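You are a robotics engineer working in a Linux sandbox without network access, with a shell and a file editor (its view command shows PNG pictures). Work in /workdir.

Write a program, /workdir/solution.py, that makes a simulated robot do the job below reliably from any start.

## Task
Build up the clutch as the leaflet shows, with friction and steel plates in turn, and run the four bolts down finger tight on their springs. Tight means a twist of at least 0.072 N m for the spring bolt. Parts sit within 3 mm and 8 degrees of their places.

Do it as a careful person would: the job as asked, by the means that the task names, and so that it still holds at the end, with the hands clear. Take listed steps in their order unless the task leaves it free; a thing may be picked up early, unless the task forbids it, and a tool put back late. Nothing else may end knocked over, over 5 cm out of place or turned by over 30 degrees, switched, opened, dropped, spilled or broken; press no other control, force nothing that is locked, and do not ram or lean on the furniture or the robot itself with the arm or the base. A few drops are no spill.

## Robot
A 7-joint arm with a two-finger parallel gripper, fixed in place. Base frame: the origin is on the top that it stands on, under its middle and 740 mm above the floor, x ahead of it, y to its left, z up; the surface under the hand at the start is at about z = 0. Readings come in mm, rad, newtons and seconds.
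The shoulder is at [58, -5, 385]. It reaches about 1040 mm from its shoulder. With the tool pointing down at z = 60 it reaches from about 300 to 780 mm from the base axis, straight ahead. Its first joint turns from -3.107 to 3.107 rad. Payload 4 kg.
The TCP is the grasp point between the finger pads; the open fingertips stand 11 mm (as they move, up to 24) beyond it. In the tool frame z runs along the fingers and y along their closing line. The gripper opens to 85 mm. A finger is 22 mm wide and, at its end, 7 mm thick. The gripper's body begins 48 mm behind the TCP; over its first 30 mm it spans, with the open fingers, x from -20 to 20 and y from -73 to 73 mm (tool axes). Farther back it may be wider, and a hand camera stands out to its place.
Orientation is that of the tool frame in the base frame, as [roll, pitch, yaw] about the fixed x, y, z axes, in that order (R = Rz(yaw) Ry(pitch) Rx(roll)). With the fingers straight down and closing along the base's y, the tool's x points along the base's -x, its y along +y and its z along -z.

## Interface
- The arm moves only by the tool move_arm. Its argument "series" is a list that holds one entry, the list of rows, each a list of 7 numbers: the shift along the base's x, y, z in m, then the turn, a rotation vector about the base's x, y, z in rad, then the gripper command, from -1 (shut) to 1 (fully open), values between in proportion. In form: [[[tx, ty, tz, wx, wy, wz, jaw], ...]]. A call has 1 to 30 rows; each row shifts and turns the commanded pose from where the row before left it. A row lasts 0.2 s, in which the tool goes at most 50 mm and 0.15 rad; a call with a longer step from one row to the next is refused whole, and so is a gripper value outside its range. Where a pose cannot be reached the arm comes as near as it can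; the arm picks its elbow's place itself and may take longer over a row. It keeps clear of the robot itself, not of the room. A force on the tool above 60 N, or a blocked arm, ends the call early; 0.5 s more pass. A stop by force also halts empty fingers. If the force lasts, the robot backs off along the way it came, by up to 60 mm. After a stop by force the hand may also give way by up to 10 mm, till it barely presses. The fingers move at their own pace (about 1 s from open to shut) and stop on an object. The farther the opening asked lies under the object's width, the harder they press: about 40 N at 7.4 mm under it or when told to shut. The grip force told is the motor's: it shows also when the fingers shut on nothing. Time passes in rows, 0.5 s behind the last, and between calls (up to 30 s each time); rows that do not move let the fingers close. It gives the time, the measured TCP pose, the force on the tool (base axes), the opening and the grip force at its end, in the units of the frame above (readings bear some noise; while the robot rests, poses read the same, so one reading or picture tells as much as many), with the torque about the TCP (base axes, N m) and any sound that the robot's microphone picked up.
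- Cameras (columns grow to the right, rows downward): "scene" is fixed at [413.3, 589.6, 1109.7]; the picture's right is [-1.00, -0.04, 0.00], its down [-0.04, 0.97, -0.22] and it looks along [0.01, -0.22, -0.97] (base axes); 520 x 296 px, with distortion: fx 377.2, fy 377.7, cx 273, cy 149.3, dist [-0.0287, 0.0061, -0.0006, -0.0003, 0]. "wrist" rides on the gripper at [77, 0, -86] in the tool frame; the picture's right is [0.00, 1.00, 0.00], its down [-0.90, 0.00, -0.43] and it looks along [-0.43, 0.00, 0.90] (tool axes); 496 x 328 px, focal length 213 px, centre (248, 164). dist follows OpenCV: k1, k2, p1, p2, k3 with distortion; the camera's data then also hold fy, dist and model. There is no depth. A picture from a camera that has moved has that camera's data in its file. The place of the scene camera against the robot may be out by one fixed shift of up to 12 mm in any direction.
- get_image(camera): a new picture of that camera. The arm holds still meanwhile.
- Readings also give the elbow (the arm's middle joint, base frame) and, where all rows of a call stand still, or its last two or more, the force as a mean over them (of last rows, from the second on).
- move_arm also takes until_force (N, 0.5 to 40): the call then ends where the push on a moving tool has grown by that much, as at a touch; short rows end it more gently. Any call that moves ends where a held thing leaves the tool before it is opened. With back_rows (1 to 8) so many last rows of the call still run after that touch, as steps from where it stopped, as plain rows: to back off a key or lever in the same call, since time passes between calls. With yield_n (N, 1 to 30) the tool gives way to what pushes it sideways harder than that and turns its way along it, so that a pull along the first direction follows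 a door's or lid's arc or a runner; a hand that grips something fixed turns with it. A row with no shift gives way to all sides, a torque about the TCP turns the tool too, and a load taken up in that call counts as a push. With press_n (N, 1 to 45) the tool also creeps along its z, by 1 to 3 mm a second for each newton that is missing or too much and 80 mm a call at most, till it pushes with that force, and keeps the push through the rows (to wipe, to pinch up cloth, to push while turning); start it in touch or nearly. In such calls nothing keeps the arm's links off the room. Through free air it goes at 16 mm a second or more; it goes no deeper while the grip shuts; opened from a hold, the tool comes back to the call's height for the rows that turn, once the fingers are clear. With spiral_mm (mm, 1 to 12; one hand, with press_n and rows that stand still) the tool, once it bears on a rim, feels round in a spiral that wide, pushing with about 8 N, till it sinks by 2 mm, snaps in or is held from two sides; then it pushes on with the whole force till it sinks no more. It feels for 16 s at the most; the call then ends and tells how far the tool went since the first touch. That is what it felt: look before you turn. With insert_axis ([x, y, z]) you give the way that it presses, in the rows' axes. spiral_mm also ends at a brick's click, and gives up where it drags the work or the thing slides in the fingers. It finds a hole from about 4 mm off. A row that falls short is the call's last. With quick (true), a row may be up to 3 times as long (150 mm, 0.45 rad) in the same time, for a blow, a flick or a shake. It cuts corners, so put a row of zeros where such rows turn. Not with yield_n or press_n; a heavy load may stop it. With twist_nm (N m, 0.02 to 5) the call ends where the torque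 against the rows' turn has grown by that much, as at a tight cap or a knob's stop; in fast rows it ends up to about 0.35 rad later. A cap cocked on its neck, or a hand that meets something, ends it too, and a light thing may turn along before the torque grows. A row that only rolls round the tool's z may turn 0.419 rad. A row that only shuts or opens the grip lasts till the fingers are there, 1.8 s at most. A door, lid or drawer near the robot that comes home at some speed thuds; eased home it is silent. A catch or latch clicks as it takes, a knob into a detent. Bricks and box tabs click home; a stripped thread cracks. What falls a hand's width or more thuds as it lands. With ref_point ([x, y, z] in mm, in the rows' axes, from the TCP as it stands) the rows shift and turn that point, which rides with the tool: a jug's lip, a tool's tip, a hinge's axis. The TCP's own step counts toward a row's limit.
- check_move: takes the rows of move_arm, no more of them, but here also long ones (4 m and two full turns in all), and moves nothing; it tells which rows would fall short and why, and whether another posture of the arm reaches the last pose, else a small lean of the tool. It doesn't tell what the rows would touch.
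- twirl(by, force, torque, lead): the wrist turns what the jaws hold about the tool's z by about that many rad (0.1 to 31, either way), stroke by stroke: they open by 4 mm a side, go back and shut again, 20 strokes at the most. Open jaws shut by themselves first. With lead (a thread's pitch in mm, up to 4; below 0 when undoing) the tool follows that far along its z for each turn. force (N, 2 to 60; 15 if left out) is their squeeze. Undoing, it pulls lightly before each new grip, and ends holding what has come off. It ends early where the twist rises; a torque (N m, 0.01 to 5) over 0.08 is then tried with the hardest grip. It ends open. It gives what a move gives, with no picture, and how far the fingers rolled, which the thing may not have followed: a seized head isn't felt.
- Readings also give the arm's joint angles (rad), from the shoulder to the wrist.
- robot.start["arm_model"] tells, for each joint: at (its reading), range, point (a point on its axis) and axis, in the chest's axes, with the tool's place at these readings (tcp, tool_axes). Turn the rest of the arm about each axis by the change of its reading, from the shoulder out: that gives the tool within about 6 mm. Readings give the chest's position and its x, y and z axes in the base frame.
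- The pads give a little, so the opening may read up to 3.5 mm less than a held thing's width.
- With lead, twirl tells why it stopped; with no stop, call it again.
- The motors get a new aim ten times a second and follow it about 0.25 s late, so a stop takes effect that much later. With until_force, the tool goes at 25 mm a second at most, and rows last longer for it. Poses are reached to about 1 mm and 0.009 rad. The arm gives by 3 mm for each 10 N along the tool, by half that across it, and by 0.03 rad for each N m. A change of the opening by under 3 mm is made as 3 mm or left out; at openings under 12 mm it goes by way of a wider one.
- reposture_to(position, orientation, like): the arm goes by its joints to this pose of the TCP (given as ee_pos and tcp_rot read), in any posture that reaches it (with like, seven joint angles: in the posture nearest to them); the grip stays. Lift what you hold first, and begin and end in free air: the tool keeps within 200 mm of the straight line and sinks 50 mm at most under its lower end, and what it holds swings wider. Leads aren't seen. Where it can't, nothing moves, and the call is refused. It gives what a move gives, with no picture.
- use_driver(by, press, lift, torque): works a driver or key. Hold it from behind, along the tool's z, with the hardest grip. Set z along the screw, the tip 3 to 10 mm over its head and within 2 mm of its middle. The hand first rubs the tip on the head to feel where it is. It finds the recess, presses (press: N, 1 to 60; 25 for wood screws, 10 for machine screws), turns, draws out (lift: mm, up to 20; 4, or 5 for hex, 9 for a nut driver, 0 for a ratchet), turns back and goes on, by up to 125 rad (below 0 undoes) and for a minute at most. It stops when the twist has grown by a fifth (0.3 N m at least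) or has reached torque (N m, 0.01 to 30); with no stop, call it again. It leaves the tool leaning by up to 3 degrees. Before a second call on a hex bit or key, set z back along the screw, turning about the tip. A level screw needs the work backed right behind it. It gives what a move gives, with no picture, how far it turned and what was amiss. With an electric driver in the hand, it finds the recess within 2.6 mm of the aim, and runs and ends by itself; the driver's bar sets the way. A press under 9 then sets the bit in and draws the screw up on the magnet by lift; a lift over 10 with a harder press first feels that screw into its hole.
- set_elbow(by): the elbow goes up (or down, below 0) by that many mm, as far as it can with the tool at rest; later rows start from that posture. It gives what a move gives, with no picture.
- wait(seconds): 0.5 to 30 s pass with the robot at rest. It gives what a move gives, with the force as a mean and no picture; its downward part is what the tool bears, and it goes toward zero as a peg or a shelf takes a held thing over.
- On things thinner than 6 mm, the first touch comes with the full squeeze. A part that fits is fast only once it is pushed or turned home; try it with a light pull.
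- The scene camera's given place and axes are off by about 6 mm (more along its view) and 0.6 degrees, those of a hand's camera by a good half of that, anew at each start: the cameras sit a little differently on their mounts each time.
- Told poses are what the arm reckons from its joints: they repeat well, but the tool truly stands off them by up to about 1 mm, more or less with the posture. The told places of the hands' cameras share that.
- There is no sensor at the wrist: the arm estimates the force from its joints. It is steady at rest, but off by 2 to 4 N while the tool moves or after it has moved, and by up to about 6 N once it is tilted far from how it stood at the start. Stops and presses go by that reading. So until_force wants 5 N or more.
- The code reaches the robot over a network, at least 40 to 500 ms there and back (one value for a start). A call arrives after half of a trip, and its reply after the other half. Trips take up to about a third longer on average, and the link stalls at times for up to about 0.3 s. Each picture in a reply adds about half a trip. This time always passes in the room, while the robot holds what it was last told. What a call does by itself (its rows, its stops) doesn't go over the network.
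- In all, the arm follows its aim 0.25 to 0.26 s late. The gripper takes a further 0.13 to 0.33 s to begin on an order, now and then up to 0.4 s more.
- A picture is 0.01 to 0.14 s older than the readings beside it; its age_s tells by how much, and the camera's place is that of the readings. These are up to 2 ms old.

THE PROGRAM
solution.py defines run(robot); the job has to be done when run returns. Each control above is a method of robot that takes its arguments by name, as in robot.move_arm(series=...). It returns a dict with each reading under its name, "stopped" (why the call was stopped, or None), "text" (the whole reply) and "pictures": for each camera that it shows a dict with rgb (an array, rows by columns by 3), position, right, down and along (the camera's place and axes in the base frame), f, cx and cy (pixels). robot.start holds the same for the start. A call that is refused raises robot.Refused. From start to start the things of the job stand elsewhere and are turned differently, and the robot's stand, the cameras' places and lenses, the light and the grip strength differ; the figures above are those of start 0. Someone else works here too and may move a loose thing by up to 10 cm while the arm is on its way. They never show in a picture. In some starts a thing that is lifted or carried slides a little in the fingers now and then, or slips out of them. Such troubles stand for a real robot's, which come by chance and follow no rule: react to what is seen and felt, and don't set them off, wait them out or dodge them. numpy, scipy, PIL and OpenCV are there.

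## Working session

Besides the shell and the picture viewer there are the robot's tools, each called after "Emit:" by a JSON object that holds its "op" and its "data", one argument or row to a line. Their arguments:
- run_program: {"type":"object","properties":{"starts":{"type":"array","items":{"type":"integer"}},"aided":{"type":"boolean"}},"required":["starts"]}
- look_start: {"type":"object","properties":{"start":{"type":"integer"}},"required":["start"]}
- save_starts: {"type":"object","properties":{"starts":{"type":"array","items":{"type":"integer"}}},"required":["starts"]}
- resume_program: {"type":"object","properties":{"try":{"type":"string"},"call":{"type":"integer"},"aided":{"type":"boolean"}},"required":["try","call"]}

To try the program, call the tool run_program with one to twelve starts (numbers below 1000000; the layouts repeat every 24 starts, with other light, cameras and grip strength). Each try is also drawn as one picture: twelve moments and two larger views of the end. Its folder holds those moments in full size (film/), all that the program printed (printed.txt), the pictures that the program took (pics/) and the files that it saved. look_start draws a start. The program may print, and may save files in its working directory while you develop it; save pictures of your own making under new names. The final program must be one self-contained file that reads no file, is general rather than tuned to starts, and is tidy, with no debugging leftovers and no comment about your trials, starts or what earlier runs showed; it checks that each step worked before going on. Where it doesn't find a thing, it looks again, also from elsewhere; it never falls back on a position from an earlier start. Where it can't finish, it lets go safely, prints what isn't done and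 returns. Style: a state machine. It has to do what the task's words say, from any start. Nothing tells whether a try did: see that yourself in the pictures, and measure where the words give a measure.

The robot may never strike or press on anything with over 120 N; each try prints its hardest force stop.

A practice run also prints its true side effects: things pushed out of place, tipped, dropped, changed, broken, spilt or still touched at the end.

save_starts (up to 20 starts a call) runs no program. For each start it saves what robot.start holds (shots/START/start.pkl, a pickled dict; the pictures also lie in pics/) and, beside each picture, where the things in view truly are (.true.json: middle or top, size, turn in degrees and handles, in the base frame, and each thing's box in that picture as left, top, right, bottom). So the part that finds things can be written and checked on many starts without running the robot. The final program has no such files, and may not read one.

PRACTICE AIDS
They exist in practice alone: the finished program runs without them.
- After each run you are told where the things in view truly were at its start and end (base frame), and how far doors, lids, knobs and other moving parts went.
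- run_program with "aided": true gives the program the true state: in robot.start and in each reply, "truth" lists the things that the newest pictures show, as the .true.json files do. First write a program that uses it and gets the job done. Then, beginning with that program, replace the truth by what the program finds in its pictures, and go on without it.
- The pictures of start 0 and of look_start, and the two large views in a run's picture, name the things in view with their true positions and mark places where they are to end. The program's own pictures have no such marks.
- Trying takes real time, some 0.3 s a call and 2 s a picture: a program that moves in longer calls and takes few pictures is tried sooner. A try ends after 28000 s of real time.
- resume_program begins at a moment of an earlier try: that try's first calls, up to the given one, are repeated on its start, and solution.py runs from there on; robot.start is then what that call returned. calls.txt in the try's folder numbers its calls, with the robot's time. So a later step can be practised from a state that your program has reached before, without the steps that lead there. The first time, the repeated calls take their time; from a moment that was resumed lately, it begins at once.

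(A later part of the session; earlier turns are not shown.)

View /workdir/v/a.png

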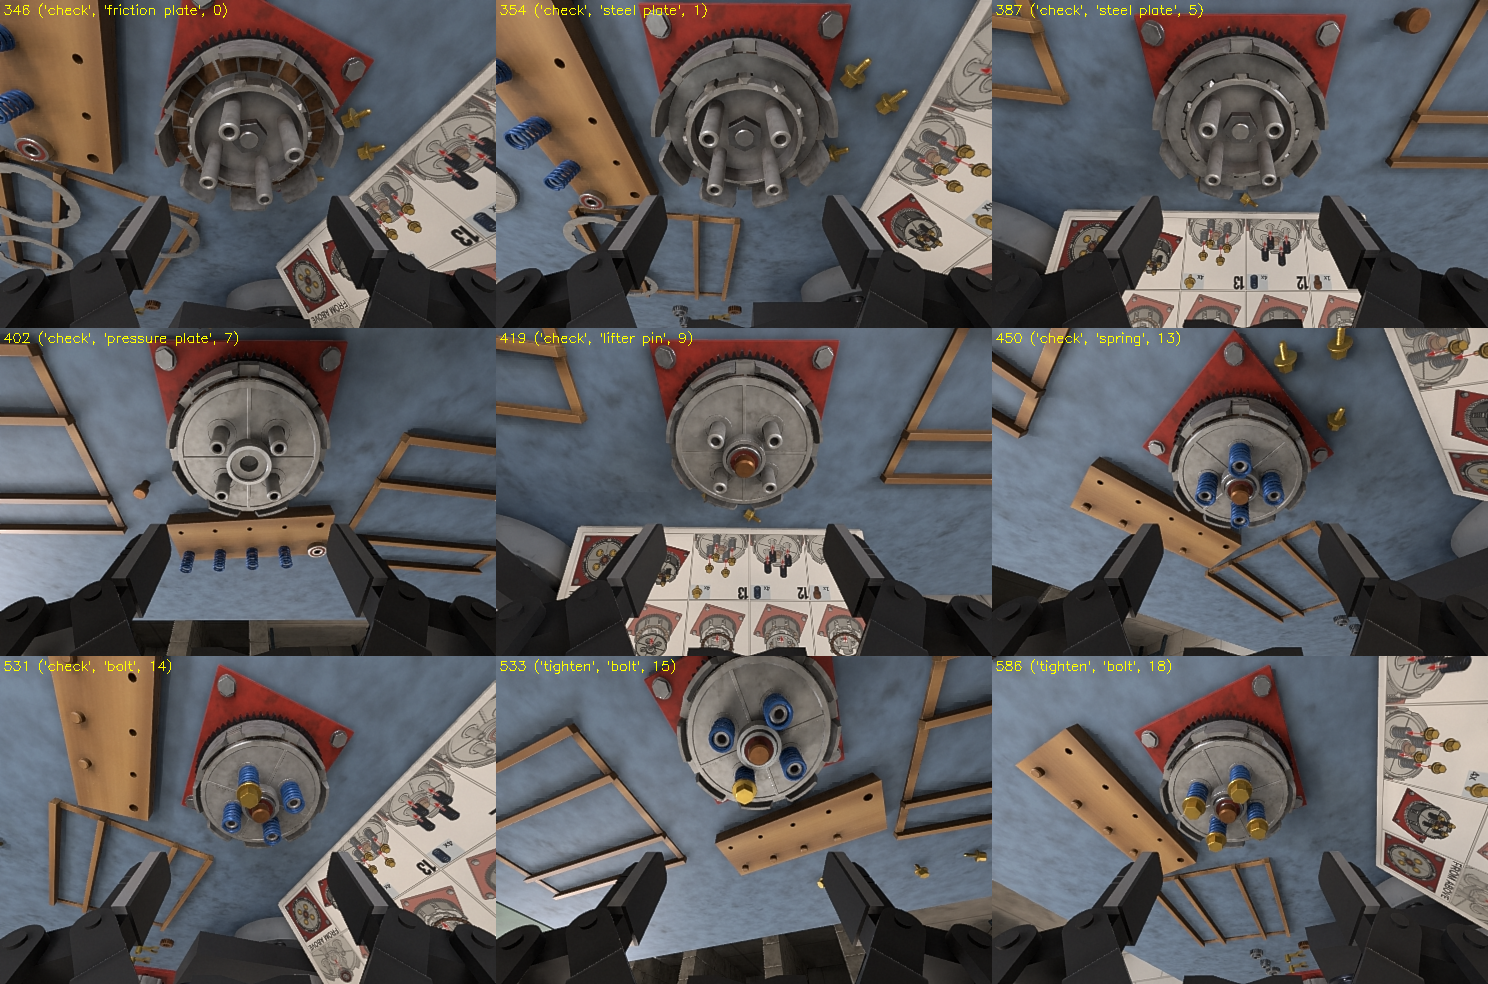

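```bash
cd /workdir && ls && wc -l src/*.py && cat src/a_base.py src/b_arm.py
```

```text
build.py
dev1.py
dev2.py
dev3.py
devbase.py
e1.py
e2.py
e3.py
e4.py
exp.py
g1.pkl
g2.pkl
geo.py
known.py
lib.py
pics
runs
shots
solution.py
src
start0
t1.py
t10.py
t11.py
t12.py
t13.py
t14.py
t15.py
t16.py
t2.py
t3.py
t4.py
t5.py
t6.py
t7.py
t8.py
t9.py
util.py
v
  210 src/a_base.py
  276 src/b_arm.py
  347 src/c_vision.py
  165 src/d_shapes.py
  237 src/e_parts.py
  167 src/f_bench.py
  146 src/g_eyes.py
  195 src/h_plan.py
   90 src/i_hand.py
  184 src/j_job.py
 2017 total
"""Builds up the clutch: seven plates, pressure plate, bearing, pin, springs and bolts.

The hand camera is calibrated on the clutch basket, every part is found by fitting its known
shape to pictures, and a state machine takes each part through find, pick, fit and check.
Lengths are in mm and angles in rad, in the robot's base frame unless said otherwise.
"""
import functools
import itertools
from dataclasses import dataclass, field

import cv2
import numpy as np
from scipy import linalg, ndimage, optimize
from scipy.spatial.transform import Rotation

PI = np.pi
UP = np.array([0.0, 0.0, 1.0])


class Trouble(Exception):
    """A step did not work; the state machine recovers and tries again."""


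class NoWay(Trouble):
    """The arm cannot get there."""


class Dropped(Trouble):
    """The held part has left the fingers."""


# ---------------------------------------------------------------------------------------------
# Geometry
# ---------------------------------------------------------------------------------------------

def vec(*values):
    return np.array(values, float)


def unit(v):
    return v / (np.linalg.norm(v, axis=-1, keepdims=True) + 1e-12)


def wrap(angle, period=2 * PI):
    return (angle + period / 2) % period - period / 2


def heading(angle):
    return np.stack([np.cos(angle), np.sin(angle), np.zeros_like(angle, float)], -1)


def bearing_of(v):
    return np.arctan2(v[..., 1], v[..., 0])


def flat_distance(a, b):
    return np.linalg.norm((np.asarray(a)[..., :2] - np.asarray(b)[..., :2]), axis=-1)


def rot(rotvec):
    return Rotation.from_rotvec(rotvec).as_matrix()


def rotvec_of(matrix):
    return Rotation.from_matrix(matrix).as_rotvec()


def rot_z(angle):
    c, s = np.cos(angle), np.sin(angle)
    return np.array([[c, -s, 0], [s, c, 0], [0, 0, 1.0]])


def rot_y(angle):
    c, s = np.cos(angle), np.sin(angle)
    return np.array([[c, 0, s], [0, 1.0, 0], [-s, 0, c]])


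def swing(a, b):
    """The shortest rotation that takes direction a to direction b."""
    axis = np.cross(a, b)
    if np.linalg.norm(axis) < 1e-9:
        return np.eye(3) if a @ b > 0 else rot(PI * unit(np.cross(a, [0.6, 0.8, 0.1])))
    return rot(unit(axis) * np.arctan2(np.linalg.norm(axis), a @ b))


def tool_down(yaw):
    """Fingers straight down, with the hand camera looking toward the bearing yaw."""
    return rot_z(yaw) @ np.diag([-1.0, 1.0, -1.0])


@dataclass
class Pose:
    p: np.ndarray
    R: np.ndarray = field(default_factory=lambda: np.eye(3))

    def __call__(self, points):
        return np.asarray(points, float) @ self.R.T + self.p

    def __matmul__(self, other):
        return Pose(self(other.p), self.R @ other.R)

    def local(self, points):
        return (np.asarray(points, float) - self.p) @ self.R

    def shifted(self, by):
        return Pose(self.p + by, self.R)

    def nudged(self, by):
        """Shifted by the first three numbers and turned in place by the last three."""
        return Pose(self.p + by[:3], rot(by[3:6]) @ self.R)

    def offset_from(self, other):
        return np.r_[self.p - other.p, rotvec_of(self.R @ other.R.T)]

    def turned(self, angle):
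        """Turned about its own z."""
        return Pose(self.p, self.R @ rot_z(angle))

    @property
    def inverse(self):
        return Pose(-self.R.T @ self.p, self.R.T)

    @property
    def axis(self):
        return self.R[:, 2]

    @property
    def tilt(self):
        return float(np.arccos(np.clip(self.R[2, 2], -1, 1)))

    @property
    def yaw(self):
        return float(np.arctan2(self.R[1, 0] - self.R[0, 1], self.R[0, 0] + self.R[1, 1]))


def level(x, y, z=0.0, yaw=0.0):
    return Pose(vec(x, y, z), rot_z(yaw))


@dataclass
class Box:
    pose: Pose
    half: tuple

    def distance(self, points):
        d = np.abs(self.pose.local(points)) - self.half
        return np.linalg.norm(np.maximum(d, 0), axis=-1) + np.minimum(d.max(-1), 0)

    def pieces(self):
        return [self.pose(np.array(list(itertools.product((-1, 1), repeat=3))) * self.half)]


@dataclass
class Tube:
    """A cylinder about its pose's z, from low to high, hollow if it has a bore."""
    pose: Pose
    radius: float
    low: float
    high: float
    bore: float = -1e3

    def distance(self, points):
        q = self.pose.local(points)
        r = np.hypot(q[..., 0], q[..., 1])
        a = np.maximum(r - self.radius, self.bore - r)
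        b = np.maximum(q[..., 2] - self.high, self.low - q[..., 2])
        return np.hypot(np.maximum(a, 0), np.maximum(b, 0)) + np.minimum(np.maximum(a, b), 0)

    def pieces(self):
        """The corner points of convex pieces that make it up."""
        turn = heading(np.arange(25) * PI / 12)
        rings = self.pose([r * turn + z * UP for r in (self.radius, max(self.bore, 0))
                           for z in (self.low, self.high)])
        if self.bore < 0:
            return [rings[:2, :24].reshape(-1, 3)]
        return [rings[:, k:k + 2].reshape(-1, 3) for k in range(24)]


@dataclass
class Shrunk:
    solid: object
    by: float

    def distance(self, points):
        return self.solid.distance(points) + self.by


class Clutter:
    """Low things of no known shape: the marked cells of a level grid, up to a height."""

    def __init__(self, corner, cell, marked, height):
        self.corner, self.cell, self.height = corner, cell, height
        self.gap = cell * (ndimage.distance_transform_edt(~marked) - 0.5 if marked.any()
                           else np.full(marked.shape, 1e3))

    def distance(self, points):
        cells = np.moveaxis((points[..., 1::-1] - self.corner[1::-1]) / self.cell, -1, 0)
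        aside = ndimage.map_coordinates(self.gap, cells, order=1, cval=1e3)
        above = points[..., 2] - self.height
        return np.where(above > 0, np.hypot(np.maximum(aside, 0), above), aside)


def clearance(solids, points, radii=0.0, table=True):
    """The least gap between balls and the solids, taken over the points' last axis."""
    gap = points[..., 2] if table else np.full(points.shape[:-1], 1e3)
    for solid in solids:
        gap = np.minimum(gap, solid.distance(points))
    return (gap - radii).min(-1)


# ---------------------------------------------------------------------------------------------
# The arm and its hand
# ---------------------------------------------------------------------------------------------

SHOULDER = vec(60, 0, 385)
UPPER_ARM, FOREARM, WRIST = 420.8, 314.3, 309.5
JOINT_LOW = vec(-2.9, -2.1, -2.9, 0.28, -2.75, -1.88, -2.8)
JOINT_HIGH = vec(2.9, 2.1, 2.9, 2.42, 2.75, 1.88, 2.8)
STEP_MM, STEP_RAD = 1.0, np.radians(0.5)          # the arm takes its orders in these steps
STAND = [Box(level(15, 47, 82), (108, 176, 22)), Tube(level(15, 0), 112, 0, 70),
         Tube(level(60, 0), 50, 0, 300), Tube(level(-55, 172), 28, 0, 1200)]
BODY_BALLS = np.array(
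    [(0, 0, -72, 33), (0, 0, -105, 42), (0, 0, -140, 44), (0, 0, -180, 44), (0, 0, -225, 46),
     (0, 0, -270, 48), (0, 0, -310, 54), (79, 0, -102, 23), (52, 0, -122, 18),
     (-42, 0, -95, 20), (-42, 0, -120, 20), (52, -28, -152, 28), (52, 28, -152, 28)], float)


def finger_reach(opening):
    """How far the fingertips stand beyond the TCP."""
    return float(np.interp(opening, [12, 25, 42, 64, 85], [24.2, 23.9, 22.1, 17.8, 11.0]))


@functools.lru_cache(maxsize=64)
def finger_points(opening):
    """Points on the skin of both fingers, in the tool frame."""
    tip = finger_reach(opening)
    return np.array([(x, side * (opening / 2 + y * np.interp(back, [9, 12, 38], [7, 10.5, 14])), tip - back)
                     for back in (0, 3, 6, 9, 12, 16, 20, 26, 32, 38) for x in np.linspace(-11, 11, 7)
                     for y in (0, 0.5, 1) for side in (-1, 1)])


def hand_balls(opening):
    """Balls (x, y, z, radius) that cover the hand behind the finger pads."""
    root, half = finger_reach(opening) - 38, opening / 2
    links = [(x, side * y, z, 10) for x in (-8, 8) for side in (-1, 1) for y, z in
             ((half + 9, root - 4), (half + 21, root - 2), (half / 2 + 12, root - 22),
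              (half / 2 + 34, root - 18), (half / 2 + 43, -50), (half / 3 + 30, -62))]
    return np.vstack([links, BODY_BALLS])


def posture(pose, swivel=0.0):
    """Both sets of joint angles that reach a pose with the elbow swung aside by swivel."""
    line = pose.p - WRIST * pose.axis - SHOULDER
    span = np.linalg.norm(line)
    if not 200 < span < UPPER_ARM + FOREARM - 1:
        return []
    along = line / span
    above = unit(UP - along * along[2])
    side = vec(along[1], -along[0], 0) / np.hypot(along[0], along[1])
    foot = (span ** 2 + UPPER_ARM ** 2 - FOREARM ** 2) / (2 * span)
    elbow = foot * along + np.sqrt(UPPER_ARM ** 2 - foot ** 2) * (
        np.cos(swivel) * above + np.sin(swivel) * side)
    q1, q2 = np.arctan2(elbow[1], elbow[0]), np.arccos(elbow[2] / UPPER_ARM)
    frame = rot_z(q1) @ rot_y(q2)
    fore = (line - elbow) @ frame / FOREARM
    q3, q4 = -np.arctan2(fore[1], fore[0]), np.arccos(np.clip(fore[2], -1, 1))
    m = (frame @ rot_z(-q3) @ rot_y(q4)).T @ pose.R
    q5, q6 = -np.arctan2(m[1, 2], m[0, 2]), np.arccos(np.clip(m[2, 2], -1, 1))
    q7 = PI - np.arctan2(m[2, 1], -m[2, 0])
    return [wrap(vec(q1, q2, q3, q4, q5, q6, q7)),
            wrap(vec(q1, q2, q3, q4, q5 + PI, -q6, q7 + PI))]


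def postures(pose):
    """Usable joint angles for a pose, each with a cost for how awkward it is, best first."""
    found = []
    for swivel in (0.0, -0.35, 0.35, -0.7, 0.7):
        for q in posture(pose, swivel):
            room = np.minimum(q - JOINT_LOW, JOINT_HIGH - q)
            if room.min() > 0:
                cost = (abs(swivel) + 0.1 * abs(q[4]) + 2 * max(0, 0.25 - abs(q[5]))
                        + 1.5 * np.maximum(0, vec(0.2, 0.2, 0.2, 0.12, 0.6, 0.2, 0.6) - room).sum())
                found.append((cost, q))
    return sorted(found, key=lambda item: item[0])


class Arm:
    """Moves the hand, keeps the latest readings and plans paths round known solids."""

    def __init__(self, robot, solids):
        self.robot, self.solids = robot, solids
        self.reading = robot.start
        self.jaw = min(1.0, self.opening / 42.5 - 1)
        self.load = None                     # balls that cover the held part, in the tool frame
        model = robot.start["arm_model"]
        chest = Pose(vec(*robot.start["chest position"]), np.array(robot.start["chest axes"]).T)
        self.rest = vec(*model["at"])
        self.pivots = chest(model["point"])
        self.axes = unit(np.array(model["axis"]) @ chest.R.T)
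        self.rest_pose = self.pose

    @property
    def pose(self):
        return Pose(vec(*self.reading["ee_pos"]),
                    Rotation.from_euler("xyz", self.reading["tcp_rot"]).as_matrix())

    @property
    def joints(self):
        return vec(*self.reading["joint angles"])

    @property
    def opening(self):
        return float(self.reading["grip_width"])

    @property
    def force(self):
        return vec(*self.reading["contact_force"])

    @property
    def stopped(self):
        return self.reading["stopped"] or ""

    def call(self, control, **arguments):
        try:
            self.reading = getattr(self.robot, control)(**arguments)
        except self.robot.Refused as refusal:
            raise NoWay(f"{control} was refused: {refusal}") from refusal
        if self.load is not None and "held thing left" in self.stopped:
            self.load = None
            raise Dropped("the part slipped out of the fingers")
        return self.reading

    # -- planning

    def forward(self, joints):
        """TCP places, tool axes, elbows and wrists for rows of joint angles."""
        R, t, marks = np.eye(3), np.zeros(3), []
        for k, (pivot, axis) in enumerate(zip(self.pivots, self.axes)):
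            marks.append(R @ pivot + t)
            R = R @ rot(np.outer(joints[:, k] - self.rest[k], axis))
            t = marks[-1] - R @ pivot
        return R @ self.rest_pose.p + t, R @ self.rest_pose.R, marks[3], marks[5]

    def refine(self, q, pose):
        """Moves joint angles of the ideal arm onto the real one's for the same pose."""
        for _ in range(4):
            p, R, _, _ = self.forward(np.vstack([q, q + 1e-4 * np.eye(7)]))
            miss = np.hstack([p - pose.p, 300 * rotvec_of(R @ pose.R.T)])
            slope = (miss[1:] - miss[0]).T / 1e-4
            q = q - slope.T @ np.linalg.solve(slope @ slope.T + 100 * np.eye(6), miss[0])
        return q

    def link_gap(self, joints, solids):
        _, _, elbow, wrist = self.forward(np.atleast_2d(joints))
        share = np.linspace(0, 1, 8)[:, None, None]
        balls = np.concatenate([elbow + share[:6] * (SHOULDER - elbow),
                                elbow + share * (wrist - elbow)])
        return clearance(solids, balls.reshape(-1, 3), 52.0)

    def hand_gaps(self, p, R, solids):
        """The gaps between the hand with its load and the solids, at rows of tool poses."""
        tip, half = finger_reach(self.opening), self.opening / 2
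        balls = [hand_balls(self.opening),
                 [(0, side * (half + 4), tip - back, 13) for side in (-1, 1) for back in (9, 25)]]
        balls = np.vstack(balls + ([] if self.load is None else [self.load]))
        return clearance(solids, p[:, None] + np.einsum("nij,kj->nki", R, balls[:, :3]), balls[:, 3])

    def way_is_clear(self, marks, solids):
        """Whether straight ways through joint angles keep a gap, which may shrink toward the ends."""
        path = np.vstack([np.linspace(a, b, 3 + int(np.abs(b - a).max() / 0.03))
                          for a, b in zip(marks, marks[1:])])
        p, R, _, _ = self.forward(path)
        gaps = self.hand_gaps(p, R, solids)
        needed = np.minimum(*(gaps[end] - 3 + 0.15 * np.linalg.norm(p - p[end], axis=1) for end in (0, -1)))
        links = min(18, self.link_gap(path[[0, -1]], solids) - 3)
        return (gaps > np.minimum(needed, 24)).all() and self.link_gap(path, solids) > links

    def choose(self, pose, solids, near):
        """The cost and joint angles of the best posture for a pose, or None."""
        ranked = sorted(((cost + 0.12 * np.abs(q - near).max(), q) for cost, q in postures(pose)),
                        key=lambda item: item[0])
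        return next(((cost, q) for cost, q in ranked if self.link_gap(q, solids) > 12), None)

    def raised(self, pose, height, solids, near):
        """Joint angles for a pose above the given one, drawn in or out to be in reach."""
        outward = unit((pose.p - SHOULDER) * [1, 1, 0])
        for shift in (0, -50, 50, -100, 100, -180):
            via = pose.shifted(UP * max(0, height - pose.p[2]) + shift * outward)
            for q in sorted((q for _, q in postures(via)), key=lambda q: np.abs(q - near).sum()):
                if self.link_gap(q, solids) > 12:
                    return self.refine(q, via)
        return None

    def routes(self, pose, goal, solids):
        """Lists of joint angles that lead to a pose, the lower and more direct ones first."""
        yield [goal]
        for height in (110, 150, 200, 260, 340, 420):
            first = self.raised(self.pose, height, solids, self.joints)
            last = self.raised(pose, height, solids, goal)
            if first is not None and last is not None:
                yield from ([last, goal], [first, goal], [first, last, goal])
                middle = (first + last) / 2
                p, R, _, _ = self.forward(middle[None])
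                between = self.raised(Pose(p[0], R[0]), height, solids, middle)
                if between is not None:
                    yield [first, between, last, goal]

    # -- moving

    def travel(self, pose):
        """Goes to a pose in free air by the joints, clear of all that is known."""
        solids = self.solids()
        best = self.choose(pose, solids, self.joints)
        if best is None:
            raise NoWay("a pose is out of reach")
        goal = self.refine(best[1], pose)
        for route in self.routes(pose, goal, solids):
            marks = [self.joints] + route
            if self.way_is_clear(marks, solids):
                for a, b in zip(marks, marks[1:]):
                    self.follow(a, b, pose if b is goal else None)
                return
        raise NoWay("no clear way to a pose")

    def follow(self, start, end, pose):
        """Runs the joints from start to end, in pieces that keep the tool near a straight line."""
        p, R, _, _ = self.forward(np.linspace(start, end, 9))
        chord = np.linspace(p[0], p[-1], 9)
        if (np.linalg.norm(p - chord, axis=1).max() > 150
                or p[:, 2].min() < min(p[0, 2], p[-1, 2]) - 35):
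            self.follow(start, (start + end) / 2, None)
            self.follow((start + end) / 2, end, pose)
            return
        pose = pose or Pose(p[-1], R[-1])
        try:
            self.call("reposture_to", position=pose.p.tolist(), like=end.tolist(),
                      orientation=Rotation.from_matrix(pose.R).as_euler("xyz").tolist())
        except NoWay:
            for via in [Pose(p[k], R[k]) for k in (2, 4, 6)] + [pose]:
                if self.robot.check_move(series=[self.rows_to(via, 45)[:30]]).get("would fall short"):
                    raise
                self.line(via, 45)
        if self.stopped or np.linalg.norm(self.pose.p - pose.p) > 15:
            raise Trouble(f"the arm did not arrive: {self.stopped}")

    def rows_to(self, pose, pace):
        """Rows of whole steps along the straight line to a pose, pace mm each at most."""
        shift, turn = pose.p - self.pose.p, rotvec_of(pose.R @ self.pose.R.T)
        count = int(np.ceil(max(1, np.linalg.norm(shift) / pace, np.linalg.norm(turn) / 0.13)))
        steps = np.r_[[STEP_MM] * 3, [STEP_RAD] * 3]
        marks = np.round(np.outer(np.arange(count + 1) / count, np.r_[shift, turn]) / steps) * steps
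        return [[*(row[:3] / 1000), *row[3:], self.jaw] for row in np.diff(marks, axis=0)]

    def line(self, pose, pace=35.0, touch=None):
        """Goes straight to a pose. With touch it stops at that force and tells if it did."""
        rows = self.rows_to(pose, pace)
        extra = {} if touch is None else {"until_force": touch}
        for k in range(0, len(rows), 30):
            self.call("move_arm", series=[rows[k:k + 30]], **extra)
            if self.stopped:
                if touch is None:
                    raise Trouble(f"a move was stopped: {self.stopped}")
                return True
        if np.linalg.norm(self.pose.p - pose.p) > 8:
            raise Trouble("a move fell short")
        return False

    def settle(self, pose, pace=35.0):
        """Goes straight to a pose and trims the last step off the error."""
        for _ in range(3):
            rows = self.rows_to(pose, pace)
            self.call("move_arm", series=[rows + [[0, 0, 0, 0, 0, 0, self.jaw]]])
            if self.stopped:
                raise Trouble(f"a move was stopped: {self.stopped}")
            if (np.abs(self.pose.p - pose.p).max() < 0.7 * STEP_MM
                    and np.abs(rotvec_of(pose.R @ self.pose.R.T)).max() < 0.8 * STEP_RAD):
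                return

    def lift(self, height, pace=35.0):
        self.line(self.pose.shifted(UP * height), pace)

    def set_jaws(self, opening):
        self.jaw = float(np.clip(opening / 42.5 - 1, -1, 1))
        self.call("move_arm", series=[[[0, 0, 0, 0, 0, 0, self.jaw]]])
```

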